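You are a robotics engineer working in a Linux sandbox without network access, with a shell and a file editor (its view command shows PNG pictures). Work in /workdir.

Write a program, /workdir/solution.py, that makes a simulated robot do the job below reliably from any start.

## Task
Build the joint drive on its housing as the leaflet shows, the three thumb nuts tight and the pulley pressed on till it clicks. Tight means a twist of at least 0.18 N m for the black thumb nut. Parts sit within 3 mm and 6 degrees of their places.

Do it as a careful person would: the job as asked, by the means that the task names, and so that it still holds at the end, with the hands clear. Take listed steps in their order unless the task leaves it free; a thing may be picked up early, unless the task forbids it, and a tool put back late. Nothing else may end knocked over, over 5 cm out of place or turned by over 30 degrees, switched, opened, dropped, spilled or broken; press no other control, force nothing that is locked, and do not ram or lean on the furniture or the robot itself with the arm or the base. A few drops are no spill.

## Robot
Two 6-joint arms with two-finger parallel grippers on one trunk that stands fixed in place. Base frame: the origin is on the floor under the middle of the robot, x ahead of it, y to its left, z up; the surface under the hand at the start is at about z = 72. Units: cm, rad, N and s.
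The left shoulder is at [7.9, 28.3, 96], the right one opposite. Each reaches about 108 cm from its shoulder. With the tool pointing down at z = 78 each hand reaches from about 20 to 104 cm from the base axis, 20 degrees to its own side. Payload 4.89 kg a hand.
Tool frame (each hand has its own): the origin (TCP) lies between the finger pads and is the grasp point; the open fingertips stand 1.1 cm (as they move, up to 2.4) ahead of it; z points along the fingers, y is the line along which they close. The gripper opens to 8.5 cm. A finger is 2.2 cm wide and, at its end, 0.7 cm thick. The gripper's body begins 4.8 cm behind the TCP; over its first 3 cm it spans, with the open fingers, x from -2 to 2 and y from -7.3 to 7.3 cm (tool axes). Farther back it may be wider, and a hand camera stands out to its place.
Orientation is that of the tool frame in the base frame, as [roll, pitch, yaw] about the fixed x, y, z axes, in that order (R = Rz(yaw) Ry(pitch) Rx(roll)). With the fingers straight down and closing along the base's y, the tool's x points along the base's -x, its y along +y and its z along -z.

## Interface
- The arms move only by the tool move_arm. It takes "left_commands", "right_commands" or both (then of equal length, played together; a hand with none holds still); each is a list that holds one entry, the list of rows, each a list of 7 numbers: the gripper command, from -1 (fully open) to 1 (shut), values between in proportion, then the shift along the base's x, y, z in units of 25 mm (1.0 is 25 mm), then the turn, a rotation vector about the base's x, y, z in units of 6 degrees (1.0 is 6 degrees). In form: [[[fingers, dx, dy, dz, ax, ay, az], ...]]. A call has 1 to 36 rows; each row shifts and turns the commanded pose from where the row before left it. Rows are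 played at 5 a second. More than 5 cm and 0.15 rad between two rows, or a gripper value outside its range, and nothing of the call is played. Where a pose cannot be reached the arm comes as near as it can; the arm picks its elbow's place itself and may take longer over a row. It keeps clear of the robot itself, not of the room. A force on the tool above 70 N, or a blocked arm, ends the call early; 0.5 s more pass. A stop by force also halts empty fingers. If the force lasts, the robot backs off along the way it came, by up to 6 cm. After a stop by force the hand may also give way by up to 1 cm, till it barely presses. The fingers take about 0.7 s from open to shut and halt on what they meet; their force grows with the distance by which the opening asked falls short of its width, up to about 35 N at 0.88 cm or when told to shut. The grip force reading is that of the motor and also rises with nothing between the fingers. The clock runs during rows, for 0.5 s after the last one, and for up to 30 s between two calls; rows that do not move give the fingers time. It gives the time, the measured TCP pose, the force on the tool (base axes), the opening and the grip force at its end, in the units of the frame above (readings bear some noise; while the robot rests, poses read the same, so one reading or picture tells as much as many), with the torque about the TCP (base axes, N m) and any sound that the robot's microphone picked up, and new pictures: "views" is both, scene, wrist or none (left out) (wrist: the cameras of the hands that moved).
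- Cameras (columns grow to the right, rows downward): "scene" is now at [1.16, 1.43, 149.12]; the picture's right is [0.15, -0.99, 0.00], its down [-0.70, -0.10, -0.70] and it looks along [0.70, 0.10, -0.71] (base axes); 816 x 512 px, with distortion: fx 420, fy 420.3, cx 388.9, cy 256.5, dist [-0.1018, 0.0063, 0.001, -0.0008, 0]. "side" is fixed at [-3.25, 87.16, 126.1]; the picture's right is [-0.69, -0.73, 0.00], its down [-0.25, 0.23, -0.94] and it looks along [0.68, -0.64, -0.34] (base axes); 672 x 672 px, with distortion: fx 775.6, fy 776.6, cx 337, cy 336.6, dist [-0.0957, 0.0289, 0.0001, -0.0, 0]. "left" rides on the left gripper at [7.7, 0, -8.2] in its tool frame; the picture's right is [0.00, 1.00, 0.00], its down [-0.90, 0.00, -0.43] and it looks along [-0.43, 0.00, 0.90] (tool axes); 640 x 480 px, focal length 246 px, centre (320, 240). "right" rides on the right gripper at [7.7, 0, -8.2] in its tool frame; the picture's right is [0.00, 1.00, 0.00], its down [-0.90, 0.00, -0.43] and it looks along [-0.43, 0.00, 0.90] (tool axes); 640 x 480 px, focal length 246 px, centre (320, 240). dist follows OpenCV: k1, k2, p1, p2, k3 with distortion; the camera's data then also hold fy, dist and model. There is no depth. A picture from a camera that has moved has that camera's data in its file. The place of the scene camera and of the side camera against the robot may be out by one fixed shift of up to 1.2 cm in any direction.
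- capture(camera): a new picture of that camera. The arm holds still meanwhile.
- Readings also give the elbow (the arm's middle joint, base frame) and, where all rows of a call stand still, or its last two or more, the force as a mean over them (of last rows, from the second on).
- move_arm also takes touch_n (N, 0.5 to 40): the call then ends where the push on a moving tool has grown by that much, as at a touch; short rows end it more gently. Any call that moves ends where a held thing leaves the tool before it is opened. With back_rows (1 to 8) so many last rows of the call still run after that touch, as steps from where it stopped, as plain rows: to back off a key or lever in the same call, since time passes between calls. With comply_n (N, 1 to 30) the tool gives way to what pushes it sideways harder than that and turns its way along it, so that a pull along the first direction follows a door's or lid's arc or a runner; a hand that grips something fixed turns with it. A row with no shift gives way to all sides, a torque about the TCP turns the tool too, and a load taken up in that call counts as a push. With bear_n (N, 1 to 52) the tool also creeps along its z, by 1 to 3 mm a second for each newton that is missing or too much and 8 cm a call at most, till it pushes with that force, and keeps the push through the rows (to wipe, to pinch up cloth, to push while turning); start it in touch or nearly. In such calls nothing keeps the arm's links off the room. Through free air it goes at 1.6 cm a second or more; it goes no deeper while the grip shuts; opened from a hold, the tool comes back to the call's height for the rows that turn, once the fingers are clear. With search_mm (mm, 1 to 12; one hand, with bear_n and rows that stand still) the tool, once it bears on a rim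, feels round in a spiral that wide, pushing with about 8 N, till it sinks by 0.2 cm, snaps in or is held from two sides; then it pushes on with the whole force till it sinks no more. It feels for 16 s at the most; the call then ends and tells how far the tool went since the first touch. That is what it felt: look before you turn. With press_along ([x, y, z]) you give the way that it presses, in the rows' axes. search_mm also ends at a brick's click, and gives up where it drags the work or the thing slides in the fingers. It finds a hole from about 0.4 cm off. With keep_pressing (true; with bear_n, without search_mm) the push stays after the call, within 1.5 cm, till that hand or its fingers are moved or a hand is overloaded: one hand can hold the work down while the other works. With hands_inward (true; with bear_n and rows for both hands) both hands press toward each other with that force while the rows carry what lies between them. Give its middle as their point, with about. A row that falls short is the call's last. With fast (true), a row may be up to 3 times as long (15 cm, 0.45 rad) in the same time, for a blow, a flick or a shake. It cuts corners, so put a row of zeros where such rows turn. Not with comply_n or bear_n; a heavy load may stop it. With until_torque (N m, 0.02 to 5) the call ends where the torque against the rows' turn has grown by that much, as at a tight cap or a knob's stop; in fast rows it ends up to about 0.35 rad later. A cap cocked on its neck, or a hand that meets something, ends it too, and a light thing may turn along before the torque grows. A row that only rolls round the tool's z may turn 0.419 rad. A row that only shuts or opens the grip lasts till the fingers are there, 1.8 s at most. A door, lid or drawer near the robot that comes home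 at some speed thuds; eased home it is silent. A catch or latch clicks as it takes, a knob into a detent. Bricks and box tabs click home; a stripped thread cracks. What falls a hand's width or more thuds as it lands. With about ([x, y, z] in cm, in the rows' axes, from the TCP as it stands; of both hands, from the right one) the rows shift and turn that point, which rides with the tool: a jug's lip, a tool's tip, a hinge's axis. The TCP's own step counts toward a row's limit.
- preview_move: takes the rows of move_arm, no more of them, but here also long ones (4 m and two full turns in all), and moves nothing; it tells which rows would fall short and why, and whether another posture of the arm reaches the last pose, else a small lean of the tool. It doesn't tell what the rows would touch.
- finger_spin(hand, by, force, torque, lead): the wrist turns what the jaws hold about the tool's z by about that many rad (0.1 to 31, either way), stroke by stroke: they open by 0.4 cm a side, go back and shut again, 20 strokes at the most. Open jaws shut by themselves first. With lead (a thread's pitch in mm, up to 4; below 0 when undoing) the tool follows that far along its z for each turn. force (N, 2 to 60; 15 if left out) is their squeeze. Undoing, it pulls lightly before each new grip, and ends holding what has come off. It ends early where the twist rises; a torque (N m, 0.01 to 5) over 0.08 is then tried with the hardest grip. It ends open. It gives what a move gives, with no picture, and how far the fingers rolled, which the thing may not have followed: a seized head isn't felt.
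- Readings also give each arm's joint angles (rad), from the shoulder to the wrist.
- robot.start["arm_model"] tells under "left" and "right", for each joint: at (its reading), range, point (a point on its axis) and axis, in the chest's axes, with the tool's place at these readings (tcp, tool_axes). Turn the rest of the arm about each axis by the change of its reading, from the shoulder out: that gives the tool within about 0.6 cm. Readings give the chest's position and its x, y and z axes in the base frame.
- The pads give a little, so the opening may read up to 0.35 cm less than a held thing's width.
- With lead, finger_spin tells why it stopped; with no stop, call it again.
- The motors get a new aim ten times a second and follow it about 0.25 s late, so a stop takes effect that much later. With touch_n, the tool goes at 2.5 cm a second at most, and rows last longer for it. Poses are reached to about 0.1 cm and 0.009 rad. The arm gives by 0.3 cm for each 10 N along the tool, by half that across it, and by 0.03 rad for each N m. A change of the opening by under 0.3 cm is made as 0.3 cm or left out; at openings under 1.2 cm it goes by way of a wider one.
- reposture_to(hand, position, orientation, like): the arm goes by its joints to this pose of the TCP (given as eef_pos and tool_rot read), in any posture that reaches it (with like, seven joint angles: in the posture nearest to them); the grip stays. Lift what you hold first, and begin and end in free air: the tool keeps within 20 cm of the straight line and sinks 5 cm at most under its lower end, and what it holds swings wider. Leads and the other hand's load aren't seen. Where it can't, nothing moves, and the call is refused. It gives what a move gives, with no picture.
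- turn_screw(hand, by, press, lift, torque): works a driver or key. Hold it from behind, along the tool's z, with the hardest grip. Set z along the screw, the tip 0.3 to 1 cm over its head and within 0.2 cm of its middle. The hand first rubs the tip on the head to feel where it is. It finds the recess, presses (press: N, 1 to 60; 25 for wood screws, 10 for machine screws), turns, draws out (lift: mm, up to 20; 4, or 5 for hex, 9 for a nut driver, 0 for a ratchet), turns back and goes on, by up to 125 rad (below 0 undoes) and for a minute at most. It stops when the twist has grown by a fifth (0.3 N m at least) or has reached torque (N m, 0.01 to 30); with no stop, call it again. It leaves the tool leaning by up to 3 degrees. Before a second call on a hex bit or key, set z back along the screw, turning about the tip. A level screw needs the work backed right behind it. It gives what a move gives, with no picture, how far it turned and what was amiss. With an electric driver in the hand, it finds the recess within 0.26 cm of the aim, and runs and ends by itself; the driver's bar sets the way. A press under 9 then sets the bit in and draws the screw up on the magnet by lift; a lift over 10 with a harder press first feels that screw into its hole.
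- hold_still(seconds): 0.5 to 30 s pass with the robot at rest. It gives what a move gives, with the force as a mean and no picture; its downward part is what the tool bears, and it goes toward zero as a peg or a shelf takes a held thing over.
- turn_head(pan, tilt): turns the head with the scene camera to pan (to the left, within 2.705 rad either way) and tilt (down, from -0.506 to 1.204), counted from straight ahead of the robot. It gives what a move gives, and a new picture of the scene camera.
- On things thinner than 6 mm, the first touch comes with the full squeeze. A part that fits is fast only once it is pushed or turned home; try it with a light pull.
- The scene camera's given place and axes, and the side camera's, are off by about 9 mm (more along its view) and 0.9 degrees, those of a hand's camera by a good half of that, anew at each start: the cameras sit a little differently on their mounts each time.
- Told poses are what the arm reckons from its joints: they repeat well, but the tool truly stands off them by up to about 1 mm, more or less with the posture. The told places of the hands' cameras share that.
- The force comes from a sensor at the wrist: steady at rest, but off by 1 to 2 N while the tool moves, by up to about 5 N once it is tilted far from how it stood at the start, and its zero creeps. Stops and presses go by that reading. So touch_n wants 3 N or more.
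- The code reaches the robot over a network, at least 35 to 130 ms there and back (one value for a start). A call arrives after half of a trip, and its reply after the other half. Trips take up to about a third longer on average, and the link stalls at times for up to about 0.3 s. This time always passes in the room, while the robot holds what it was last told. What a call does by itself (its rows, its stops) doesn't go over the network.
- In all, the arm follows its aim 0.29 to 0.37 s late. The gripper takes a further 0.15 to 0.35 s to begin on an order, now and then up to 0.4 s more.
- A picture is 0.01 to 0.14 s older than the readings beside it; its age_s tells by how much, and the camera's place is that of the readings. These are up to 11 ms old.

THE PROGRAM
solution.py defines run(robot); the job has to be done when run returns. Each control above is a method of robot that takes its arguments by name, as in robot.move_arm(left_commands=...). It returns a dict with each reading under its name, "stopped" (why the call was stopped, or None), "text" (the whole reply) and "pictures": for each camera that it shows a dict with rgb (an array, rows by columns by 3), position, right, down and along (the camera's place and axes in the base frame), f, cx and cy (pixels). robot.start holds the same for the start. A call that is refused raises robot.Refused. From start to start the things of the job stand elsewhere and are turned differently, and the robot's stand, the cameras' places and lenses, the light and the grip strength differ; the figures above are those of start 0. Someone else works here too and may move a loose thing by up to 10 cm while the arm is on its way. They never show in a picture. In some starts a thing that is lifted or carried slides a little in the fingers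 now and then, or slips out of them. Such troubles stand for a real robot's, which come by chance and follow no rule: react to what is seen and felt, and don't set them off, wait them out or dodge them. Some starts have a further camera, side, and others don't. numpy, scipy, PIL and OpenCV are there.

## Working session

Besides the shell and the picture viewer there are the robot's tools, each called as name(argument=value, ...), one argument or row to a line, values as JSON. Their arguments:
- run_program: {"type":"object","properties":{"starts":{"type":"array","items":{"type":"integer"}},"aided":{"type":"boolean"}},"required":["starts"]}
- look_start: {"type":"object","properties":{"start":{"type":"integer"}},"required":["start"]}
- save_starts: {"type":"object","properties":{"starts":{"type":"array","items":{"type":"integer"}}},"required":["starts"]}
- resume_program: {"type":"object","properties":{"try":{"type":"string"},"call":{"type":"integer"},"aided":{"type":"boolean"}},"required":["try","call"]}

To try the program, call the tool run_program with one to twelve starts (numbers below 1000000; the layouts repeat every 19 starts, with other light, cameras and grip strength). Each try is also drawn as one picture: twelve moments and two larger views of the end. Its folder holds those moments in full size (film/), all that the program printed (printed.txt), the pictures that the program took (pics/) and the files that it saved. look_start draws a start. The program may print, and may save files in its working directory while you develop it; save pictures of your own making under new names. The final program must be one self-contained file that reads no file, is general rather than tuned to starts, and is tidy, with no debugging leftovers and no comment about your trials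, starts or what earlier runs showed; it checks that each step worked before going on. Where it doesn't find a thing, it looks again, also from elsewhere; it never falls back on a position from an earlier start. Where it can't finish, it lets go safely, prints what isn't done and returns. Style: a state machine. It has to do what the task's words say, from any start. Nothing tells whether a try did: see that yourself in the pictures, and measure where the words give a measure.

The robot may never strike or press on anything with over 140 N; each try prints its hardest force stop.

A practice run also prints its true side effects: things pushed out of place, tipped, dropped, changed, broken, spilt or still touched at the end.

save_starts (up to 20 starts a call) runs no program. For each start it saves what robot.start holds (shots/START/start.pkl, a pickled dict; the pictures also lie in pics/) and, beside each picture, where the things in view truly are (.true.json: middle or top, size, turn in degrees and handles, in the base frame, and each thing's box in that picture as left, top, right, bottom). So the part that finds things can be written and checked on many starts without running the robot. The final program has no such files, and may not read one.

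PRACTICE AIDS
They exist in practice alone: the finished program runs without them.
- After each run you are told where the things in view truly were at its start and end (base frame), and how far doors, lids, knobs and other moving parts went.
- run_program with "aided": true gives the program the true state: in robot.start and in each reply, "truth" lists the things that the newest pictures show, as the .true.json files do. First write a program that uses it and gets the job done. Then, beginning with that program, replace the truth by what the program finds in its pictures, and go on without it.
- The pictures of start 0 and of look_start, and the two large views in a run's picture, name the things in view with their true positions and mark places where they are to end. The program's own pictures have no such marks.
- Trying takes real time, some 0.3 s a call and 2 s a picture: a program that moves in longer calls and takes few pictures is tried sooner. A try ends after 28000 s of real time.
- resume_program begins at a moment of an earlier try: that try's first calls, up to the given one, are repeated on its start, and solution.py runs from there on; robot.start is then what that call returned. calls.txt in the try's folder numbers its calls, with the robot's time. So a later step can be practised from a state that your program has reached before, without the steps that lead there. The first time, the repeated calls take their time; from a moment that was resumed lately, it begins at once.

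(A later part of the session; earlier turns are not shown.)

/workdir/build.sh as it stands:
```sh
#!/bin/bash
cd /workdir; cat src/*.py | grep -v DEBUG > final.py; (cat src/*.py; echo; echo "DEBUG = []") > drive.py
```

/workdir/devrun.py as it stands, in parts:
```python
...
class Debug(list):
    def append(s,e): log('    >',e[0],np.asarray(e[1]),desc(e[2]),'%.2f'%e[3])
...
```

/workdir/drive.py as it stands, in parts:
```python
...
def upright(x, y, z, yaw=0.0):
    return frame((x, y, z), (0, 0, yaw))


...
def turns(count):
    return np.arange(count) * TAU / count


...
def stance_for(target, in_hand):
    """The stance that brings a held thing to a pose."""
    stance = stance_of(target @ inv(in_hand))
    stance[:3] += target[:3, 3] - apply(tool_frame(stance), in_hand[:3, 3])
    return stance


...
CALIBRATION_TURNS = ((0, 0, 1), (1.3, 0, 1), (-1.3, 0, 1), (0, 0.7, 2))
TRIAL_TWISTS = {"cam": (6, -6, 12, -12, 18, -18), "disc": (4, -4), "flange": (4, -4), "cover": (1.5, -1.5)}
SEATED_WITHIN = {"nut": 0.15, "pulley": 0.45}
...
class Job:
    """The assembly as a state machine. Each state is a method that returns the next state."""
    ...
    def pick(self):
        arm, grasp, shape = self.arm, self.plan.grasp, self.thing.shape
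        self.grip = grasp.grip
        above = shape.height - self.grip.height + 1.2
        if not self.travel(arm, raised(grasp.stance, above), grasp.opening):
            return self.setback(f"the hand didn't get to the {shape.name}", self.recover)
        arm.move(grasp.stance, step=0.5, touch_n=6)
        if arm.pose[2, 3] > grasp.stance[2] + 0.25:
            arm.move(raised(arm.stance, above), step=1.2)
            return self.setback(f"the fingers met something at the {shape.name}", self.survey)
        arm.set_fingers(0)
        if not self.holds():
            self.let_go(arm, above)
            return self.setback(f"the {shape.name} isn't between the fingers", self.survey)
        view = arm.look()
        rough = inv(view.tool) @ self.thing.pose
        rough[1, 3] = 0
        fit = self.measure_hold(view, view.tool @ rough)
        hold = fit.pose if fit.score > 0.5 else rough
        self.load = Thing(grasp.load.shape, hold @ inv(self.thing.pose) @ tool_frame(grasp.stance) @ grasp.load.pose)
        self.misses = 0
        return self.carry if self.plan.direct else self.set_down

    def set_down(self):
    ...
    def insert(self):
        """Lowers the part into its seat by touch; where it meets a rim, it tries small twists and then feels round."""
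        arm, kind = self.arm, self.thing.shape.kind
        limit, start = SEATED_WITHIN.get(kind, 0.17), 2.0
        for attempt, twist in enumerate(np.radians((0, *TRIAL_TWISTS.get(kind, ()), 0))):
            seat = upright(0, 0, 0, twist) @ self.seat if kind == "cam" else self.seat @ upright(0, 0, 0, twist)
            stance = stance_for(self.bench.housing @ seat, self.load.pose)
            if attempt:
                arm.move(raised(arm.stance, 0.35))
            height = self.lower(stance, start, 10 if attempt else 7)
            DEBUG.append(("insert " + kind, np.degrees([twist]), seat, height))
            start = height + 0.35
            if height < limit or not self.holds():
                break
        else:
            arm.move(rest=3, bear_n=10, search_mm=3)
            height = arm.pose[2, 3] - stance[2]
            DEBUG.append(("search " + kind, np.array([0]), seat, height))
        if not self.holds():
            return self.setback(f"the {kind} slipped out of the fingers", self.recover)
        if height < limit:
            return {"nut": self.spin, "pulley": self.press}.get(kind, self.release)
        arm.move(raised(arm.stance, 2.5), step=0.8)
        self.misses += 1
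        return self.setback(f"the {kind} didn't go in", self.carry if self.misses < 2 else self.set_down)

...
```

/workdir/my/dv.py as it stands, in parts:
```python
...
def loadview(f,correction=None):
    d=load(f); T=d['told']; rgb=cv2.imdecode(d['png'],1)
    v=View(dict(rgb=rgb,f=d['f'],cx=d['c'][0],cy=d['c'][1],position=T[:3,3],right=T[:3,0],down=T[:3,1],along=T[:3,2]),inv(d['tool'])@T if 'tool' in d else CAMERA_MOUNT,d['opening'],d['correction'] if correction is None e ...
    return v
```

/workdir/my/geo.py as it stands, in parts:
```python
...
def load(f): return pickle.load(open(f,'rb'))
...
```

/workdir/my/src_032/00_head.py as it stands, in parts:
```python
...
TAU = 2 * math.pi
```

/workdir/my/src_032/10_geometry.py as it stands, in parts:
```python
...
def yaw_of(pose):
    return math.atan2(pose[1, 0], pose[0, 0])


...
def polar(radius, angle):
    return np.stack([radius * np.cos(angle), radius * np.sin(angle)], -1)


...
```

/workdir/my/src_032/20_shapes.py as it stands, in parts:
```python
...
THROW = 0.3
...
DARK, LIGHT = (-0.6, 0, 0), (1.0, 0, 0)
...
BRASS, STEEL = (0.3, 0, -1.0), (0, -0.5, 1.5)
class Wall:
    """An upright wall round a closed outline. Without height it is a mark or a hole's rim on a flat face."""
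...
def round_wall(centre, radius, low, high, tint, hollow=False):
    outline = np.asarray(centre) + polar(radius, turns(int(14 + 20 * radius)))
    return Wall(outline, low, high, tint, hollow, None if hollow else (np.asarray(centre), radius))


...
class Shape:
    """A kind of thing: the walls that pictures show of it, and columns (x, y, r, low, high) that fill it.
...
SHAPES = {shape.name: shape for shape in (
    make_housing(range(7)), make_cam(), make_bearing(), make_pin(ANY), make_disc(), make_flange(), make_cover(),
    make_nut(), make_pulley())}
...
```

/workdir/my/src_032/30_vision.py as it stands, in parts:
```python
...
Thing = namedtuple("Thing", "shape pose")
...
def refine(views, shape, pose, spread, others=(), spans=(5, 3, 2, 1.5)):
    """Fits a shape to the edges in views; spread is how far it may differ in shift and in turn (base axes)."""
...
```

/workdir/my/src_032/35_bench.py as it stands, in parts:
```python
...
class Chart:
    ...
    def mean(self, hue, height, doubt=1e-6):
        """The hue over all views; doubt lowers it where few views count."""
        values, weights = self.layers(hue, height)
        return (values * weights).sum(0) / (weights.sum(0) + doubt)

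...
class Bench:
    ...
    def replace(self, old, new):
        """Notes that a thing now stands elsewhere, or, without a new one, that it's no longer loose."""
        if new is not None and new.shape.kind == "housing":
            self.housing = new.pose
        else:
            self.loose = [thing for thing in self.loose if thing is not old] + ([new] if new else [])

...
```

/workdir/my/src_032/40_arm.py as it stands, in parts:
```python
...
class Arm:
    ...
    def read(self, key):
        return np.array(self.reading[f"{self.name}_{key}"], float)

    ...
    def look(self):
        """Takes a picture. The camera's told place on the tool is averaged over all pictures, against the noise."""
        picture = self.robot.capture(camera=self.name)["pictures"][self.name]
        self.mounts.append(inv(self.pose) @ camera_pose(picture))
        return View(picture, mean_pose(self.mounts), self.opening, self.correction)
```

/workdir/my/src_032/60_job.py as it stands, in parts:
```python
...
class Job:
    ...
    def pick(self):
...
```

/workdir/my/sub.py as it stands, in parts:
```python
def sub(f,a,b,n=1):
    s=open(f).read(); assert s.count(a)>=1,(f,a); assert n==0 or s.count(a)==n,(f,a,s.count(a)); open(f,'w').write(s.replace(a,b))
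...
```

```bash
cd /workdir; cat src/20_shapes.py | sed -n 1,150p; cat src/30_vision.py
```

```text
# ---------------------------------------------------------------- the parts

PLATE = 5.5
PIN_RING = 4.0
POST_RING = 5.7
SHOULDER = 7.8
STUD_TOP = 9.2
THROW = 0.3
PEG_RING = 2.3
PIN_ANGLES = turns(7)
POST_ANGLES = TAU / 4 + turns(3)
PEG_ANGLES = TAU / 12 + turns(6)

# The parts in the leaflet's order, and the places of their feet on the housing. A nut's is where its thread starts.
PLACES = {
    "cam": [np.array([THROW, 0, PLATE])],
    "bearing": [np.array([THROW, 0, PLATE])],
    "pin": [np.r_[hole, 4.7] for hole in polar(PIN_RING, PIN_ANGLES)],
    "disc": [np.array([THROW, 0, PLATE])],
    "flange": [np.array([0, 0, 6.5])],
    "cover": [np.array([0, 0, SHOULDER])],
    "nut": [np.r_[stud, 9.0] for stud in polar(POST_RING, POST_ANGLES)],
    "pulley": [np.array([0, 0, 9.5])],
}
COUNTS = {kind: len(places) for kind, places in PLACES.items()}
NUT_SEAT, NUT_PITCH = 8.35, 0.1

# How a part's colour differs from what lies beside it, as (lighter, redder, bluer). ANY leaves that open.
ANY = (0, 0, 0)
DARK, LIGHT = (-0.6, 0, 0), (1.0, 0, 0)
ORANGE, RED, BLUE = (0, 0.6, -0.5), (0, 1.0, -0.1), (0, -0.2, 0.6)
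BRASS, STEEL = (0.3, 0, -1.0), (0, -0.5, 1.5)


class Wall:
    """An upright wall round a closed outline. Without height it is a mark or a hole's rim on a flat face."""

    def __init__(self, outline, low, high, tint, hollow=False, axis=None):
        ahead = unit(np.roll(outline, -1, 0) - np.roll(outline, 1, 0))
        self.outline, self.low, self.high, self.tint, self.axis = outline, low, high, tint, axis
        self.outward = ahead[:, ::-1] * ([-1, 1] if hollow else [1, -1])

    def samples(self, eye):
        """Points of the wall's silhouette, with the way along it and the way out of the part."""
        facing = ((eye[:2] - self.outline) * self.outward).sum(1) > 0
        lower, upper = facing == (eye[2] > self.low), facing == (eye[2] < self.high)
        chosen = np.r_[np.flatnonzero(lower), np.flatnonzero(upper)]
        points = np.c_[self.outline[chosen], np.repeat([self.low, self.high], [lower.sum(), upper.sum()])]
        outward = np.c_[self.outward[chosen], np.zeros(len(points))]
        along = np.cross(outward, [0, 0, 1])
        if self.axis is not None and self.high - self.low > 0.7:
            centre, radius = self.axis
            offset = eye[:2] - centre
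            distance = np.linalg.norm(offset)
            if distance > 3 * radius:
                heights = np.arange(self.low + 0.15, self.high - 0.1, 0.2)
                angles = math.atan2(offset[1], offset[0]) + np.array([-1, 1]) * math.acos(radius / distance)
                flank = np.repeat(polar(1, angles), len(heights), 0)
                points = np.r_[points, np.c_[centre + radius * flank, np.tile(heights, 2)]]
                outward = np.r_[outward, np.c_[flank, np.zeros(len(flank))]]
                along = np.r_[along, np.tile([0, 0, 1], (len(flank), 1))]
        return points, along, outward


def round_wall(centre, radius, low, high, tint, hollow=False):
    outline = np.asarray(centre) + polar(radius, turns(int(14 + 20 * radius)))
    return Wall(outline, low, high, tint, hollow, None if hollow else (np.asarray(centre), radius))


def rim(centre, radius, height, tint):
    return round_wall(centre, radius, height, height, tint, hollow=True)


class Shape:
    """A kind of thing: the walls that pictures show of it, and columns (x, y, r, low, high) that fill it.

    A part that has fallen over is a shape of its own. Tipped back, it becomes the righted shape, whose possible poses
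    in its own frame are its stands.
    """

    def __init__(self, name, walls, columns, symmetry=TAU, righted=None, stand=None):
        self.name, self.walls, self.columns, self.symmetry = name, walls, np.array(columns, float), symmetry
        self.kind, self.righted = righted.kind if righted else name, righted
        self.stands = [upright(0, 0, 0, yaw) @ stand for yaw in turns(round(TAU / symmetry))] if righted else []
        self.radius = (np.hypot(*self.columns[:, :2].T) + self.columns[:, 2]).max()
        self.height = self.columns[:, 4].max()
        x, y, radius, low, high = self.columns.T[:, :, None, None]
        ring = polar(1, turns(12)).T
        self.rims = np.stack(np.broadcast_arrays(x + radius * ring[0], y + radius * ring[1],
                                                 np.concatenate([low, high], 1)), -1).reshape(-1, 24, 3)

    def edges(self, eye):
        """The edges seen from a point in the shape's frame: points, along, outward and tint of each sample."""
        parts = [wall.samples(eye) for wall in self.walls]
        points, along, outward = (np.concatenate(field) for field in zip(*parts))
        counts = [len(part[0]) for part in parts]
        tints = np.repeat([wall.tint for wall in self.walls], counts, 0)
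        flat = np.repeat([wall.low == wall.high for wall in self.walls], counts)
        lifted = points + np.where(flat[:, None], 0.05 * unit(eye - points), 0.1 * outward)
        hidden = hits_columns(self.columns, eye, lifted, 0, 1)
        hidden |= ~flat & hits_columns(self.columns, eye, lifted, 1, 9)
        return points[~hidden], along[~hidden], outward[~hidden], tints[~hidden]


class Toppled(Shape):
    """A part that rests tipped about its y, with the point at a height on its axis over the origin."""

    def __init__(self, name, part, tilt, height, righted, symmetry=TAU):
        self.part, self.inner = part, frame(turn=(0, tilt, 0)) @ frame((0, 0, -height))
        self.inner[2, 3] -= apply(self.inner, part.rims)[..., 2].min()
        columns = [(*face.mean(0)[:2], 0.85 * rims[:, 1].max(), rims[:, 2].min(), rims[:, 2].max())
                   for rims in apply(self.inner, part.rims) for face in np.split(rims, 2)]
        stand = self.inner @ inv(righted.inner) if isinstance(righted, Toppled) else self.inner
        super().__init__(name, [], columns, symmetry, righted, stand)

    def edges(self, eye):
        points, along, outward, tints = self.part.edges(apply(inv(self.inner), eye))
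        turn = self.inner[:3, :3].T
        return apply(self.inner, points), along @ turn, outward @ turn, tints


def make_housing(open_holes, covered=False):
    posts = polar(POST_RING, POST_ANGLES)
    stack = [(0.76, 0.04, 3.5), (0.87, 3.5, PLATE), (0.675, PLATE, SHOULDER)]
    walls = [round_wall((0, 0), 5.085, 4.3, PLATE, DARK)]
    walls += [round_wall(post, *piece, DARK) for post in posts for piece in stack]
    walls += [rim(polar(PIN_RING, PIN_ANGLES[k]), 0.5, PLATE, LIGHT) for k in open_holes]
    columns = [(0, 0, 5.1, 4.3, PLATE), (0, 0, 2.8, 0.6, 4.3), (0, 0, 0.35, PLATE, PLATE + 1.7)]
    columns += [(*post, *piece) for post in posts for piece in stack + [(0.3, SHOULDER, STUD_TOP)]]
    if covered:
        cover = make_cover(SHOULDER)
        walls, columns = walls + cover.walls, columns + list(cover.columns)
    return Shape("housing", walls, columns)


def make_cam():
    keyhole = polar(0.41, turns(28))
    keyhole[:, 0] = np.minimum(keyhole[:, 0], 0.29) - THROW
    walls = [round_wall((0, 0), 0.96, 0.08, 0.95, BRASS), Wall(keyhole, 0.95, 0.95, LIGHT, hollow=True)]
    return Shape("cam", walls, [(0, 0, 0.96, 0, 0.95)])


def make_bearing():
    walls = [round_wall((0, 0), 1.4, 1.0, 1.0, RED), rim((0, 0), 1.2, 1.0, RED)]
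    return Shape("bearing", walls, [(0, 0, 1.6, 0, 1.0)], 0)


def make_pin(tint):


# ---------------------------------------------------------------- fitting shapes to pictures

OPPONENT = np.array([[1 / 3, 1, -0.5], [1 / 3, -1, -0.5], [1 / 3, 0, 1]], np.float32)
ANY_SCALE = np.array([0.6, 2.0, 1.3], np.float32)

Thing = namedtuple("Thing", "shape pose")
Fit = namedtuple("Fit", "pose score")


def apart(one, other):
    return np.linalg.norm(one.pose[:2, 3] - other.pose[:2, 3])


def columns_of(things):
    """The columns of upright things, in the base frame."""
    return np.concatenate([np.zeros((0, 5))] + [
        np.c_[apply(pose, shape.columns[:, :3] * [1, 1, 0])[:, :2], shape.columns[:, 2:] + [0, pose[2, 3], pose[2, 3]]]
        for shape, pose in things])


def unhidden(tool, opening, eye, points, columns):
    """Which points neither the fingers nor columns hide from a hand camera."""
    if len(points) == 0:
        return np.zeros(0, bool)
    corners = np.vstack([points, eye])[:, :2]
    reach = columns[:, 2:3] + 0.1
    near = ((columns[:, :2] + reach > corners.min(0)) & (columns[:, :2] - reach < corners.max(0))).all(1)
    to_tool = inv(tool)
    return ~(hits_boxes(finger_boxes(opening), apply(to_tool, eye), apply(to_tool, points))
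             | hits_columns(columns[near], eye, points, 0, 0.985, 0.1))


def camera_pose(picture):
    axes = np.c_[picture["right"], picture["down"], picture["along"]]
    return frame(picture["position"], Rotation.from_matrix(axes).as_rotvec())


def wood_colour(rgb):
    pixels = rgb[::4, ::4].reshape(-1, 3)
    warmth = (pixels[:, 0] - pixels[:, 2]) / (pixels.sum(1) + 1)
    wooden = pixels[(warmth > 0.09) & (warmth < 0.3) & (pixels.sum(1) > 250)]
    return np.median(wooden if len(wooden) else pixels + 1, 0)


def pick_out(image, pixels):
    """An image's values at pixels, which come as rows of (column, row) pairs."""
    return cv2.remap(image, pixels.astype(np.float32), None, cv2.INTER_LINEAR)


class View:
    """A hand camera's picture, balanced on the bench's wood, with the poses of the tool and of the camera."""

    def __init__(self, picture, mount, opening, correction):
        rgb = picture["rgb"].astype(np.float32)
        self.balanced = cv2.GaussianBlur(rgb, (0, 0), 0.6) / wood_colour(rgb)
        self.colours = self.balanced @ OPPONENT
        self.focal, self.centre = picture["f"], np.array([picture["cx"], picture["cy"]])
        self.told = camera_pose(picture)
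        self.tool = self.told @ inv(mount)
        self.opening = opening
        self.correct(correction)

    def correct(self, correction):
        self.camera = self.told @ correction
        self.eye = self.camera[:3, 3]

    def project(self, points):
        local = (points - self.eye) @ self.camera[:3, :3]
        return self.centre + self.focal * local[..., :2] / np.maximum(local[..., 2:], 0.1)

    def shows(self, points, others=()):
        """Which points are in the picture and hidden neither by the fingers nor by other things."""
        pixels = self.project(points)
        inside = ((pixels > 4) & (pixels < np.array(self.colours.shape[1::-1]) - 5)).all(1)
        return inside & unhidden(self.tool, self.opening, self.eye, points, columns_of(others))

    def edges(self, shape, pose, others=()):
        """A shape's visible edge samples: points in its own frame, their pixels, outward normals and tints."""
        points, along, outward, tints = shape.edges(apply(inv(pose), self.eye))
        seen = self.shows(apply(pose, points), others)
        points, along, outward, tints = points[seen], along[seen], outward[seen], tints[seen]
        pixels, ahead, out = (self.project(apply(pose, points + 0.02 * way)) for way in (0, along, outward))
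        normals = unit(ahead - pixels)[:, ::-1] * [1, -1]
        return points, pixels, normals * np.sign((normals * (out - pixels)).sum(1))[:, None], tints

    def match(self, shape, pose, others, span):
        """Finds each edge sample in the picture within span pixels: points, found pixels, normals, weights."""
        points, pixels, normals, tints = self.edges(shape, pose, others)
        if len(points) == 0:
            return points, pixels, normals, np.zeros(0)
        steps = np.arange(-span - 1.5, span + 1.51, 0.25)
        profile = pick_out(self.colours, pixels[:, None] + steps[:, None] * normals[:, None])
        fall = contrast(-4 * ndimage.gaussian_filter1d(profile, 2.0, axis=1, order=1), tints)
        best = 6 + (fall * np.exp(-0.5 * (steps / span) ** 2))[:, 6:-6].argmax(1)
        rows = np.arange(len(points))
        for _ in range(3):
            before, peak, after = (fall[rows, best + k] for k in (-1, 0, 1))
            best += np.sign(after - before).astype(int) * (np.maximum(after, before) > peak)
        before, peak, after = (fall[rows, best + k] for k in (-1, 0, 1))
        between = np.clip(0.5 * (before - after) / np.minimum(before - 2 * peak + after, -1e-9), -0.5, 0.5)
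        found = pixels + (steps[best] + 0.25 * between)[:, None] * normals
        return points, found, normals, np.clip((peak / (profile[rows, best, 0] + 0.3) - 0.012) / 0.04, 0, 1)


def contrast(difference, tints):
    """How well colour differences (inside less outside; samples by places by 3) agree with the samples' tints."""
    tinted = (difference * tints[:, None]).sum(-1)
    return np.where(tints.any(1)[:, None], tinted, np.linalg.norm(difference * ANY_SCALE, axis=-1))


def refine(views, shape, pose, spread, others=(), spans=(5, 3, 2, 1.5)):
    """Fits a shape to the edges in views; spread is how far it may differ in shift and in turn (base axes)."""
    spread = np.array(spread, float) * [1, 1, 1, 1, 1, bool(shape.symmetry) or tilt_of(pose) > 1]
    free = np.flatnonzero(spread)
    change = np.zeros(6)

    def errors(by):
        trial = stepped(pose, by)
        return np.concatenate([((view.project(apply(trial, points)) - found) * normals).sum(1)
                               for view, (points, found, normals, _) in zip(views, matches)])

    for span in spans:
        matches = [view.match(shape, stepped(pose, change), others, span) for view in views]
        strength = np.concatenate([match[3] for match in matches])
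        if len(strength) < 8:
            return Fit(pose, 0.0)
        for _ in range(5):
            error = errors(change)
            slope = np.stack([(errors(change + 1e-4 * np.eye(6)[k]) - error) / 1e-4 for k in free], 1)
            weight = strength / (1 + (error / (0.3 * span)) ** 2)
            prior = 1 / spread[free] ** 2
            change[free] -= np.linalg.solve(slope.T @ (weight[:, None] * slope) + np.diag(prior),
                                            slope.T @ (weight * error) + prior * change[free])
    return Fit(stepped(pose, change), float(np.mean(strength * (np.abs(errors(change)) < 0.9))))


def sweep(view, shape, pose, reach, others=(), period=0.0):
    """The pose within reach of a guess, turned by up to a period, where a shape's edges show the most contrast."""
    step = max(1.6 * np.linalg.norm(pose[:3, 3] - view.eye) / view.focal, reach / 30)
    count = int(np.clip(period * shape.radius / (3 * step), 4, 60)) if period else 1
    best, best_pose = -np.inf, pose
    grid = np.arange(-round(reach / step), round(reach / step) + 1) * step
    shifts = np.stack([*np.meshgrid(grid, grid), np.zeros((len(grid),) * 2)], -1).reshape(-1, 3)
    for yaw in np.arange(count) * period / count:
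        turned = turned_by(pose, yaw)
        points, _, normals, tints = view.edges(shape, turned, others)
        if len(points) < 8:
            continue
        keep = np.linspace(0, len(points) - 1, min(len(points), 120)).astype(int)
        pixels = view.project(apply(turned, points[keep])[:, None] + shifts)
        inside, outside = (pick_out(view.colours, pixels + side * normals[keep, None]) for side in (-1.5, 1.5))
        agreement = np.tanh(contrast(inside - outside, tints[keep]) / (inside[..., 0] + 0.3) / 0.15).mean(0)
        if agreement.max() > best:
            best, best_pose = agreement.max(), frame(shifts[agreement.argmax()]) @ turned
    return best_pose


def fit_uncalibrated(view, pose, any_yaw):
    """Fits the housing near a pose, allowing for a camera's unknown offset. Its posts and holes repeat in turns."""
    shape = SHAPES["housing"]
    spread = (2, 2, 1, 0.02, 0.02, 0.3)
    fits = [refine([view], shape, sweep(view, shape, pose, 2.5), spread)]
    if any_yaw:
        rough = refine([view], shape, sweep(view, shape, pose, 2.5, period=TAU), spread).pose
        fits += [refine([view], shape, turned_by(rough, yaw), spread, spans=(3, 1.5)) for yaw in turns(21)]
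    return max(fits, key=lambda fit: fit.score)


def calibrate(views, poses):
    """The camera's offset on its mount and the housing's pose, from views and the housing's fit in each."""
    housing = SHAPES["housing"]
    matches = [view.match(housing, pose, (), 1.5) for view, pose in zip(views, poses)]

    def errors(values):
        pose, correction = upright(*values[6:]), frame(values[:3], values[3:6])
        result = [values[:3] / 1.5, values[3:6] / 0.03]
        for view, (points, found, normals, strength) in zip(views, matches):
            view.correct(correction)
            result.append(((view.project(apply(pose, points)) - found) * normals).sum(1) * strength)
        return np.concatenate(result)

    best = least_squares(errors, np.r_[np.zeros(6), poses[0][:3, 3], yaw_of(poses[0])], loss="soft_l1", f_scale=0.3).x
    return frame(best[:3], best[3:6]), upright(*best[6:]), float(np.median(np.abs(errors(best))))
```

```bash
cd /workdir; cat my/t37.py; cat my/dv.py
```

```text
from dv import *
from PIL import Image
R=pickle.load(open('my/camfits.pkl','rb'))
for k in('look','pick','align','release'): print(k,sorted((round(r[1]),round(r[2],1)) for r in R if r[0]==k))
rows=[]
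for k in('look','pick','align','release'):
    L=sorted([r for r in R if r[0]==k],key=lambda r:-abs(r[2])); L=L[:3]+L[-2:]; row=[]
    for r in L:
        v=loadview(r[6]); c=v.project(apply(r[7],(0,0,.8))); im=overlay(v,[],250,24,centre=c)
        pts,f,n,ww=v.match(SHAPES['cam'],r[7],[],1.5); px=v.edges(SHAPES['cam'],r[7],[])[1]; im=im.astype(np.uint8).copy()
        for a in px: cv2.circle(im,tuple(np.round(((a-c)*250/48+125)*16).astype(int)),14,(0,255,255),-1,cv2.LINE_AA,4)
        row.append(label(im,f'{k} {r[2]:.1f}'))
    rows.append(np.hstack(row))
Image.fromarray(np.vstack(rows)).save('my/o_t37.png')
import sys; sys.path.insert(0,'/workdir'); sys.path.insert(0,'/workdir/my')
from drive import *
from geo import load, sheet, gam
import time, glob, pickle, os
np.set_printoptions(precision=3,suppress=True,linewidth=200)
CAMERA_MOUNT = frame((7.68, 0, -8.22), (0, -0.4443, 0)) @ frame(turn=(0, 0, TAU / 4))
NAMES={'pin holder':'rack','drive housing':'housing','brass cam':'cam','ball bearing':'bearing','orange lobed disc':'disc','steel pin':'pin','blue output flange':'flange','white cover':'cover','black thumb nut':'nut','red pulley':'pulley','leaflet':'leaflet'}
def overlay(view,items,size=500,half=None,g=.75,centre=None):
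    """items: list of (shape,pose,others)"""
    E=[view.match(s,p,o,1.5)+(view.edges(s,p,o)[1],) for s,p,o in items]
    px=np.concatenate([e[4] for e in E]) if len(E) else np.zeros((0,2))
    if len(px)==0: px=np.array([[220,140],[420,340.]])
    c=(px.min(0)+px.max(0))/2 if centre is None else np.array(centre,float); half=half or max(np.ptp(px,axis=0).max()/2*1.15+6,18); k=size/2/half
    M=np.array([[k,0,size/2-k*c[0]],[0,k,size/2-k*c[1]]])
    im=gam(np.clip(cv2.warpAffine(view.rgb,M,(size,size),flags=cv2.INTER_CUBIC),0,255),g).copy()
    for pts,f,n,w,p in E:
        for a,b,ww in zip(p,f,w):
            ok=ww>.4 and np.linalg.norm(a-b)<.9
            cv2.circle(im,tuple(np.round((M@[*a,1])*16).astype(int)),20,(0,255,0) if ok else (255,0,255),-1,cv2.LINE_AA,4)
    return im
def label(im,t):
    im=im.copy(); cv2.putText(im,t,(3,14),0,.45,(0,0,0),3); cv2.putText(im,t,(3,14),0,.45,(255,255,0),1); return im
def desc(P): return '%.3f %.3f %.3f yaw %.1f tilt %.1f'%(*P[:3,3],math.degrees(yaw_of(P)),math.degrees(tilt_of(P)))
def loadview(f,correction=None):
    d=load(f); T=d['told']; rgb=cv2.imdecode(d['png'],1)
    v=View(dict(rgb=rgb,f=d['f'],cx=d['c'][0],cy=d['c'][1],position=T[:3,3],right=T[:3,0],down=T[:3,1],along=T[:3,2]),inv(d['tool'])@T if 'tool' in d else CAMERA_MOUNT,d['opening'],d['correction'] if correction is None else correction); v.meta=d; v.rgb=rgb.astype(np.float32); v.file=f
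    return v
```

```bash
cd /workdir; cat > my/t38.py <<'EOF'
from dv import *
import multiprocessing as mp
w=lambda a:(a+180)%360-180
def T(m,n): return next((t for t in m['truth'] if t['name']==n),None)
def variant(r,flat,n_round,n_flat,z=0.95,part=1.0,tint=LIGHT,ro=0.96):
    walls=[round_wall((0,0),ro,0.08,0.95,BRASS)]
    half=math.sqrt(r*r-flat*flat); a0=math.atan2(half,flat)
    if n_round:
        a=np.linspace(a0+.15,TAU-a0-.15,n_round); o=polar(r,a)-[THROW,0]; W=Wall(o,z,z,tint,hollow=True); W.outward=-polar(1,a); walls.append(W)
    if n_flat:
        y=np.linspace(-half,half,n_flat)*part; o=np.c_[np.full(n_flat,flat-THROW),y]; W=Wall(o,z,z,tint,hollow=True); W.outward=np.tile([-1.,0],(n_flat,1)); walls.append(W)
    return Shape('cam',walls,[(0,0,.96,0,.95)])
V={'now':SHAPES['cam'],'flat only .8':variant(.41,.29,0,30,part=.8),'flat only .65':variant(.41,.29,0,30,part=.65),'round only':variant(.41,.29,20,0),
   'r20 f30':variant(.41,.29,20,30,part=.8),'r8 f30':variant(.41,.29,8,30,part=.8),'r20 f60':variant(.41,.29,20,60,part=.8),'r20 f15':variant(.41,.29,20,15,part=.8),
   'small':variant(.37,.25,20,15,part=.8,z=.9),'big':variant(.45,.33,20,15,part=.8),'z1':variant(.41,.29,20,15,part=.8,z=1.0),'z.9':variant(.41,.29,20,15,part=.8,z=.9),'z.85':variant(.41,.29,20,15,part=.8,z=.85),
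   'yellow':variant(.41,.29,20,15,part=.8,tint=BRASS)}
def one(d):
    if 'DROP cam' in open(d+'/log.txt').read(): return
    L=lambda p:sorted(glob.glob(d+f'/0*_{p}_cam.vw'))
    if not L('release') : return
    try: look,pick,al=[loadview(L(p)[-1]) for p in('look','pick','align')]
    except Exception: return
    if not al.meta['truth'] or not T(al.meta,'brass cam') or not T(look.meta,'brass cam') or not T(pick.meta,'brass cam'): return
    c0=[p for n,p in pick.meta['loose'] if n=='cam']
    if not c0: return
    out=[]
    for S in V.values():
        row=[]
        for v,P,sp in((look,c0[0],(.3,.3,0,0,0,.15)),(pick,pick.tool@al.meta['in_hand'],(.3,.3,.02,0,0,.15)),(al,al.tool@al.meta['in_hand'],(.3,.3,.02,0,0,.15))):
            f=refine([v],S,P,sp,spans=(4,2,1.5)); row.append(w(math.degrees(yaw_of(f.pose))-T(v.meta,'brass cam')['yaw']))
        out.append(row)
    return out
if __name__=='__main__':
    with mp.Pool(2) as p: R=np.array([r for r in p.imap(one,[d for d in sorted(glob.glob('runs/02[0-9]_*')+glob.glob('runs/03[01]_*')) if os.path.exists(d+'/log.txt')]) if r])
    print(R.shape); pickle.dump(R,open('my/t38.pkl','wb'))
    for k,n in enumerate(V):
        E=R[:,k]; a=E@[0,.5,.5]; b=E@[.3,.2,.5]
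        print('%-14s'%n,'rms',np.sqrt((E**2).mean(0)).round(2),'max',abs(E).max(0).round(1),'| half %.2f %.1f | three %.2f %.1f'%(np.sqrt((a**2).mean()),abs(a).max(),np.sqrt((b**2).mean()),abs(b).max()))
EOF
time python3 my/t38.py
```

```text
(59, 14, 3)
now            rms [2.45 2.62 2.35] max [ 5.3 10.2  8.2] | half 2.06 7.8 | three 1.84 4.9
flat only .8   rms [4.34 2.97 2.51] max [14.9  7.5  7.3] | half 2.23 6.9 | three 2.04 5.4
flat only .65  rms [4.43 3.48 2.96] max [14.6  8.   7.4] | half 2.66 6.7 | three 2.28 5.9
round only     rms [2.75 2.95 2.91] max [8.4 9.1 9.2] | half 2.28 7.0 | three 2.06 5.0
r20 f30        rms [2.46 2.21 2.11] max [7.7 5.4 6.1] | half 1.82 5.6 | three 1.62 4.5
r8 f30         rms [3.18 2.5  2.17] max [11.4  6.7  6.4] | half 1.93 6.2 | three 1.72 4.7
r20 f60        rms [3.31 2.57 2.1 ] max [13.1  6.4  6.6] | half 1.97 6.4 | three 1.66 4.7
r20 f15        rms [2.29 2.17 2.25] max [4.9 4.4 7.8] | half 1.84 4.9 | three 1.71 4.3
small          rms [4.59 4.8  5.03] max [11.9 19.  11.7] | half 3.93 12.9 | three 3.43 9.2
big            rms [3.63 3.31 3.67] max [ 9.4  8.4 12.3] | half 2.89 7.2 | three 2.46 5.8
z1             rms [2.01 2.13 2.49] max [4.1 4.8 8.5] | half 1.84 6.1 | three 1.68 5.8
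z.9            rms [4.59 4.8  5.03] max [11.9 19.  11.7] | half 3.93 12.9 | three 3.43 9.2
z.85           rms [4.59 4.8  5.03] max [11.9 19.  11.7] | half 3.93 12.9 | three 3.43 9.2
yellow         rms [2.07 2.63 2.58] max [4.9 7.8 7.3] | half 2.19 6.5 | three 1.66 4.2
real	0m8.874s
user	0m16.025s
sys	0m0.604s
```

```bash
cd /workdir; python3 - <<'EOF'
s=open('my/t38.py').read()
a=s.index("V={"); b=s.index("def one")
s=s[:a]+'''V={'now':SHAPES['cam']}
for tn,t in (('L',LIGHT),('B',BRASS),('M',(0.6,0,-0.6))):
  for r,fl in((.39,.27),(.41,.29),(.42,.27),(.40,.31)):
    for z in(.95,1.0):
      V[f'{tn} {r} {fl} z{z}']=variant(r,fl,20,20,z=z,part=.85,tint=t)
'''+s[b:]
open('my/t39.py','w').write(s.replace('%-14s','%-20s'))
EOF
time python3 my/t39.py
```

```text
(59, 25, 3)
now                  rms [2.45 2.62 2.35] max [ 5.3 10.2  8.2] | half 2.06 7.8 | three 1.84 4.9
L 0.39 0.27 z0.95    rms [2.74 2.72 2.19] max [8.  7.8 6.3] | half 2.20 6.7 | three 1.90 5.5
L 0.39 0.27 z1.0     rms [2.53 2.79 2.32] max [7.  8.  6.6] | half 2.18 7.3 | three 1.80 5.8
L 0.41 0.29 z0.95    rms [2.37 2.12 2.16] max [6.4 5.1 6.9] | half 1.82 5.2 | three 1.64 4.5
L 0.41 0.29 z1.0     rms [2.1  2.31 2.24] max [4.7 8.6 6.5] | half 1.90 6.9 | three 1.58 4.5
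L 0.42 0.27 z0.95    rms [2.2  2.16 2.06] max [7.  5.5 6.4] | half 1.78 5.6 | three 1.55 4.2
L 0.42 0.27 z1.0     rms [2.05 2.17 2.27] max [7.5 5.  5.8] | half 1.79 5.2 | three 1.52 4.0
L 0.4 0.31 z0.95     rms [2.88 2.43 2.39] max [5.9 7.2 7.6] | half 2.08 6.7 | three 1.85 5.0
L 0.4 0.31 z1.0      rms [2.47 2.41 2.47] max [5.7 8.1 6.7] | half 2.02 6.7 | three 1.79 4.2
B 0.39 0.27 z0.95    rms [2.23 2.71 2.51] max [5.7 8.1 7.1] | half 2.20 7.4 | three 1.67 4.2
B 0.39 0.27 z1.0     rms [2.21 2.89 2.5 ] max [4.4 7.8 6.7] | half 2.22 6.7 | three 1.61 3.8
B 0.41 0.29 z0.95    rms [2.06 2.53 2.56] max [4.6 7.4 6.4] | half 2.14 6.3 | three 1.63 3.5
B 0.41 0.29 z1.0     rms [2.18 2.64 2.64] max [5.1 8.9 6.1] | half 2.11 5.4 | three 1.61 3.2
B 0.42 0.27 z0.95    rms [2.04 2.54 2.74] max [5.8 7.1 7.6] | half 2.19 6.1 | three 1.66 3.3
B 0.42 0.27 z1.0     rms [2.1  2.83 2.75] max [5.  9.1 6.1] | half 2.18 5.6 | three 1.63 3.5
B 0.4 0.31 z0.95     rms [2.29 2.36 2.56] max [5.5 6.5 7. ] | half 2.08 5.7 | three 1.68 3.9
B 0.4 0.31 z1.0      rms [2.66 2.55 2.59] max [6.4 8.3 6.8] | half 2.08 6.3 | three 1.70 3.9
M 0.39 0.27 z0.95    rms [2.66 2.61 2.23] max [6.9 8.  6.1] | half 2.13 6.8 | three 1.81 5.6
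M 0.39 0.27 z1.0     rms [2.44 2.86 2.4 ] max [6.  8.  6.8] | half 2.22 7.4 | three 1.81 5.9
M 0.41 0.29 z0.95    rms [2.27 2.31 2.23] max [5.6 5.8 6.9] | half 1.92 5.7 | three 1.64 4.3
M 0.41 0.29 z1.0     rms [2.11 2.43 2.31] max [4.4 6.5 5.8] | half 1.89 5.8 | three 1.57 4.2
M 0.42 0.27 z0.95    rms [2.17 2.35 2.27] max [6.6 6.4 6.3] | half 1.91 6.0 | three 1.57 4.0
M 0.42 0.27 z1.0     rms [2.04 2.47 2.39] max [6.7 8.  6.1] | half 1.92 5.2 | three 1.54 3.6
M 0.4 0.31 z0.95     rms [2.46 2.4  2.42] max [5.2 7.2 7.4] | half 2.04 6.4 | three 1.77 4.8
M 0.4 0.31 z1.0      rms [2.34 2.46 2.69] max [5.1 8.  6.5] | half 2.09 7.3 | three 1.82 4.7
real	0m14.331s
user	0m26.887s
sys	0m0.652s
```

```bash
cd /workdir; cat > my/t40.py <<'EOF'
from dv import *
import multiprocessing as mp
from t38 import T,w
def dense():
    flat=np.c_[np.full(16,0.29),np.linspace(-0.25,0.25,16)]
    key=np.r_[flat,polar(0.41,np.linspace(0.95,TAU-0.95,20))]-(THROW,0)
    return Shape('cam',[round_wall((0,0),0.96,0.08,0.95,BRASS),Wall(key,.95,.95,LIGHT,hollow=True)],[(0,0,.96,0,.95)])
V=[SHAPES['cam'],dense()]
def one(d):
    if 'DROP cam' in open(d+'/log.txt').read(): return
    L=lambda p:sorted(glob.glob(d+f'/0*_{p}_cam.vw'))
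    if not L('release') : return
    try: look,pick,al,rel=[loadview(L(p)[-1]) for p in('look','pick','align','release')]
    except Exception: return
    if not al.meta['truth'] or not all(T(v.meta,'brass cam') for v in(look,pick,al,rel)): return
    c0=[p for n,p in pick.meta['loose'] if n=='cam']
    if not c0: return
    out=[]
    for S in V:
        row=[];sc=[]
        for v,P,sp,o in((look,c0[0],(.3,.3,0,0,0,.15),()),(pick,pick.tool@al.meta['in_hand'],(.3,.3,.02,0,0,.15),()),(al,al.tool@al.meta['in_hand'],(.3,.3,.02,0,0,.15),()),(rel,rel.meta['H']@rel.meta['built'][0][1],(.2,.2,0,0,0,.1),[Thing(SHAPES['housing'],rel.meta['H'])])):
            f=refine([v],S,P,sp,o,spans=(4,2,1.5)); row.append(w(math.degrees(yaw_of(f.pose))-T(v.meta,'brass cam')['yaw'])); sc.append(f.score)
        out.append(row+sc)
    return out
if __name__=='__main__':
    with mp.Pool(2) as p: R=np.array([r for r in p.imap(one,[d for d in sorted(glob.glob('runs/02[0-9]_*')+glob.glob('runs/03[01]_*')) if os.path.exists(d+'/log.txt')]) if r])
    for k in range(2):
        E=R[:,k,:3]; b=E@[.3,.2,.5]; c=E@[.33,.27,.4]; print(len(E),np.sqrt((E**2).mean(0)),np.sqrt((b**2).mean()),abs(b).max(),np.sqrt((c**2).mean()),abs(c).max(),'scores',R[:,k,4:].mean(0),R[:,k,4:].min(0))
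EOF
python3 my/t40.py; sed -n 1,140p src/35_bench.py
```

```text
59 [2.448 2.624 2.351] 1.8409494248998983 4.919973862174141 1.8065412084044723 4.842252880447237 scores [0.783 0.781 0.753 0.727] [0.547 0.493 0.556 0.423]
59 [2.322 2.18  2.186] 1.6814874950801588 4.509498569865221 1.648059546563016 4.3747201777562585 scores [0.798 0.803 0.776 0.742] [0.599 0.571 0.606 0.405]


# ---------------------------------------------------------------- finding things on the bench

# Which pixels have a hue, by their lightness, redness and blueness against the wood.
HUES = {
    "wood": lambda light, red, blue: (abs(red) < 0.09) & (blue > -0.25) & (blue < 0.14) & (light > 0.4),
    "dark": lambda light, red, blue: (light < 0.62) & (blue > 0.06) & (blue < 0.6) & (abs(red) < 0.25),
    "white": lambda light, red, blue: (light > 0.72) & (blue > 0.2) & (blue < 0.7) & (abs(red) < 0.25),
    "teal": lambda light, red, blue: (red < -0.45) & (blue < 1.0),
    "blue": lambda light, red, blue: blue > 0.9,
    "orange": lambda light, red, blue: (red > 0.4) & (red < 0.95) & (blue < -0.55),
    "red": lambda light, red, blue: red > 0.95,
    "steel": lambda light, red, blue: (blue > 0.13) & (light > 0.25),
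    "brass": lambda light, red, blue: (red < 0.35) & (blue < -0.36),
}

# For each shape: a patch (hue, height, radius) that marks it, the least share of that patch which must have the
# hue, and the least score of its outline.
Looks = namedtuple("Looks", "hue height radius share score")
LOOKS = {
    "housing": Looks("dark", PLATE, 4.6, 0.55, 0.5),
    "cover": Looks("white", 0.8, 2.6, 0.3, 0.55),
    "disc": Looks("orange", 1.0, 3.3, 0.3, 0.45),
    "flange": Looks("blue", 0.7, 3.2, 0.3, 0.45),
    "pulley": Looks("red", 1.2, 1.7, 0.35, 0.3),
    "nut": Looks("dark", 1.6, 1.1, 0.4, 0.45),
    "cam": Looks("brass", 0.8, 0.9, 0.4, 0.3),
    "bearing": Looks("odd", 0.9, 1.5, 0.45, 0.25),
    "pin": Looks("odd", 2.3, 0.3, 0.4, 0.55),
    "lying pin": Looks("steel", 0.7, 0.5, 0.3, 0.6),
    "lying nut": Looks("dark", 1.4, 0.6, 0.35, 0.45),
    "leaning nut": Looks("dark", 1.2, 0.9, 0.4, 0.5),
    "upturned nut": Looks("brass", 2.0, 0.7, 0.3, 0.45),
}
# Where on the housing a falling pin or nut may come to rest: near a ring of which radius, and at which height.
PERCHES = {"pin": (3.4, PLATE), "nut": (4.4, NUT_SEAT)}
SURE_MARGIN = 0.15
ROUGH_LEVEL = 72.0
CELL = 0.2

Candidate = namedtuple("Candidate", "margin thing")


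def hue_map(view, hue, level):
    """How much each pixel has a hue, from 0 to 1; odd pixels are those that the wood's grain doesn't explain."""
    if hue != "odd":
        light, red, blue = cv2.split(view.colours)
        return HUES[hue](light, red / (light + 0.15), blue / (light + 0.15)).astype(np.float32)
    scale = view.focal / (view.eye[2] - level)
    wood, logs = hue_map(view, "wood", level), np.log(view.balanced + 0.1)
    around = cv2.GaussianBlur(np.dstack([logs * wood[..., None], wood]), (0, 0), 1.2 * scale)
    rest = cv2.GaussianBlur(logs, (0, 0), 0.15 * scale) - around[..., :3] / (around[..., 3:] + 1e-3)
    grain = rest[cv2.erode(wood, np.ones((9, 9))) > 0][::7]
    if len(grain) < 100:
        return np.ones_like(wood)
    for _ in range(3):
        whiten = inv(np.linalg.cholesky(np.cov(grain.T) + 1e-6 * np.eye(3))).T
        grain = grain[np.linalg.norm(grain @ whiten, axis=1) < 3.5]
    return np.clip((np.linalg.norm(rest @ whiten, axis=2) - 4) / 5, 0, 1).astype(np.float32)


class Chart:
    """Views of a stretch of the bench, laid over each other on a grid. What is known gets masked out of them."""

    def __init__(self, views, level, low, high):
        self.views, self.level, self.hue_maps = views, level, {}
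        self.cells = np.stack(np.meshgrid(*(np.arange(a, b, CELL) for a, b in zip(low, high)), indexing="ij"), -1)
        self.masks = [np.ones(view.colours.shape[:2], np.float32) for view in views]
        for view, mask in zip(views, self.masks):
            for box in finger_boxes(view.opening) + [[-0.1], [0.1]]:
                self.blot(mask, view.project(apply(view.tool, list(itertools.product(*box.T)))))

    @staticmethod
    def blot(mask, pixels):
        cv2.fillConvexPoly(mask, cv2.convexHull(np.clip(pixels, -9000, 9000).round().astype(np.int32)), 0)

    def hide(self, thing, margin=0.35):
        rims = thing.shape.rims
        middles = rims.mean(1, keepdims=True)
        rims = apply(thing.pose, rims + margin * unit((rims - middles) * [1, 1, 0]))
        for view, mask in zip(self.views, self.masks):
            for pixels in view.project(rims):
                self.blot(mask, pixels)

    def hide_hue(self, hue):
        """Masks out what has a hue, and what that encloses."""
        for view, mask in zip(self.views, self.masks):
            patches = ndimage.binary_opening(hue_map(view, hue, self.level), iterations=2)
            mask[ndimage.binary_dilation(ndimage.binary_fill_holes(patches), iterations=4)] = 0

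    def layers(self, hue, height):
        """For each view, the hue at a height over each cell, and how much the view counts there."""
        if hue not in self.hue_maps:
            self.hue_maps[hue] = [hue_map(view, hue, self.level) for view in self.views]
        points = np.dstack([self.cells, np.full(self.cells.shape[:2], self.level + height)])
        values, weights = [], []
        for view, mask, image in zip(self.views, self.masks, self.hue_maps[hue]):
            pixels = view.project(points)
            values.append(pick_out(image, pixels))
            weights.append(pick_out(mask, pixels) * (1e3 / ((points - view.eye) ** 2).sum(-1)))
        return np.array(values), np.array(weights)

    def mean(self, hue, height, doubt=1e-6):
        """The hue over all views; doubt lowers it where few views count."""
        values, weights = self.layers(hue, height)
        return (values * weights).sum(0) / (weights.sum(0) + doubt)

    def spots(self, looks, allowed):
        """The places where a patch has a kind's hue, the likeliest first. An odd patch must also stand alone."""
        hue = self.mean(looks.hue, looks.height, 0.3)
        patch = round_patch(looks.radius)
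        shares = cv2.filter2D(hue, -1, patch / patch.sum())
        if looks.hue == "odd":
            ring = round_patch(looks.radius + 1.4) - np.pad(round_patch(looks.radius + 0.8), 3)
            shares -= cv2.filter2D(hue, -1, ring / ring.sum())
        ranks = cv2.GaussianBlur(shares, (0, 0), 0.2 / CELL) * (shares > looks.share) * allowed
        while ranks.max() > 0:
            spot = self.cells[np.unravel_index(ranks.argmax(), ranks.shape)]
            ranks[np.linalg.norm(self.cells - spot, axis=-1) < 1.5 * looks.radius + 1] = 0
            yield spot

    def showing(self, point):
        """The views that show a point, the nearest first."""
        views = [view for view, mask in zip(self.views, self.masks)
                 if pick_out(mask, view.project(point)[None, None]) > 0.5]
        return sorted(views, key=lambda view: np.linalg.norm(view.eye - point))


def band_score(views, pose, others):
    """How much of a lying pin's length is steel grey, less how much of what surrounds it is."""
    along = apply(pose, np.linspace((-0.9, 0, 0.7), (0.9, 0, 0.7), 12))
    around = apply(pose, np.c_[polar(1, turns(24)) * (1.8, 0.9), np.full(24, 0.7)])
    greys, shares = [hue_map(view, "steel", 0) for view in views], []
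    for points in (along, around):
        seen = np.concatenate([pick_out(grey, view.project(points)[None])[0, view.shows(points, others)]
                               for view, grey in zip(views, greys)])
        shares.append(seen.sum() / (len(seen) + 1))
    return shares[0] - 2 * shares[1]
```

```bash
cd /workdir; cat my/sub.py; python3 - <<'EOF'
import sys; sys.path.insert(0,'my')
from sub import *
sub(S,'''    keyhole = polar(0.41, turns(28))
    keyhole[:, 0] = np.minimum(keyhole[:, 0], 0.29) - THROW
''','''    flat = np.linspace((0.29, -0.25), (0.29, 0.25), 16)
    keyhole = np.r_[flat, polar(0.41, np.linspace(0.95, TAU - 0.95, 20))] - (THROW, 0)
''')
sub(J,'''TRIAL_TWISTS = {"cam": (6, -6, 12, -12, 18, -18), "disc"''','''TRIAL_TWISTS = {"disc"''')
sub(J,'''            seat = upright(0, 0, 0, twist) @ self.seat if kind == "cam" else self.seat @ upright(0, 0, 0, twist)
            stance = stance_for(self.bench.housing @ seat, self.load.pose)
''','''            seat = self.seat @ upright(0, 0, 0, twist)
            stance = stance_for(self.bench.housing @ seat, self.load.pose)
''')
sub(J,'''        hold = fit.pose if fit.score > 0.5 else rough
''','''        hold = fit.pose if fit.score > 0.5 else rough
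        if shape.kind == "cam":
            # Only its small keyhole tells the cam's turn, and the jaws don't change it: both views count.
            hold = hold @ upright(0, 0, 0, yaw_of(inv(hold) @ rough) / 2)
''')
EOF
./build.sh; python3 my/lint.py final.py | grep -E "undefined|long|unused (glob|meth|attr)|shadow" | grep -vE " (shape|kind|hole|name)$"; diff final.py my/final_032.py
cat > my/camonly.py <<'EOF'
"""Development only: stops after the cam."""
import sys; sys.path.insert(0,'/workdir')
import drive, devrun
from drive import *
class Done(Exception): pass
def start(robot):
    choose=Job.choose
    def mychoose(self):
        if len(self.bench.built)>=1: raise Done()
        return choose(self)
    Job.choose=mychoose
    devrun.start(robot)
EOF
cat > solution.py <<'EOF'
import sys; sys.path.insert(0,'/workdir/my')
import camonly
def run(robot): camonly.start(robot)
EOF
```

```text
def sub(f,a,b,n=1):
    s=open(f).read(); assert s.count(a)>=1,(f,a); assert n==0 or s.count(a)==n,(f,a,s.count(a)); open(f,'w').write(s.replace(a,b))
def between(f,a,b,new):
    s=open(f).read(); i=s.index(a); j=s.index(b,i) if b else len(s); open(f,'w').write(s[:i]+new+s[j:])
J='src/60_job.py'; B='src/35_bench.py'; P='src/50_plan.py'; A='src/40_arm.py'; S='src/20_shapes.py'; V='src/30_vision.py'
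unused globals {'run'}
283,284c283,284
<     flat = np.linspace((0.29, -0.25), (0.29, 0.25), 16)
<     keyhole = np.r_[flat, polar(0.41, np.linspace(0.95, TAU - 0.95, 20))] - (THROW, 0)
---
>     keyhole = polar(0.41, turns(28))
>     keyhole[:, 0] = np.minimum(keyhole[:, 0], 0.29) - THROW
1350c1350
< TRIAL_TWISTS = {"disc": (4, -4), "flange": (4, -4), "cover": (1.5, -1.5)}
---
> TRIAL_TWISTS = {"cam": (6, -6, 12, -12, 18, -18), "disc": (4, -4), "flange": (4, -4), "cover": (1.5, -1.5)}
1643,1645d1642
<         if shape.kind == "cam":
<             # Only its small keyhole tells the cam's turn, and the jaws don't change it: both views count.
<             hold = hold @ upright(0, 0, 0, yaw_of(inv(hold) @ rough) / 2)
1703c1700
<             seat = self.seat @ upright(0, 0, 0, twist)
---
>             seat = upright(0, 0, 0, twist) @ self.seat if kind == "cam" else self.seat @ upright(0, 0, 0, twist)
```

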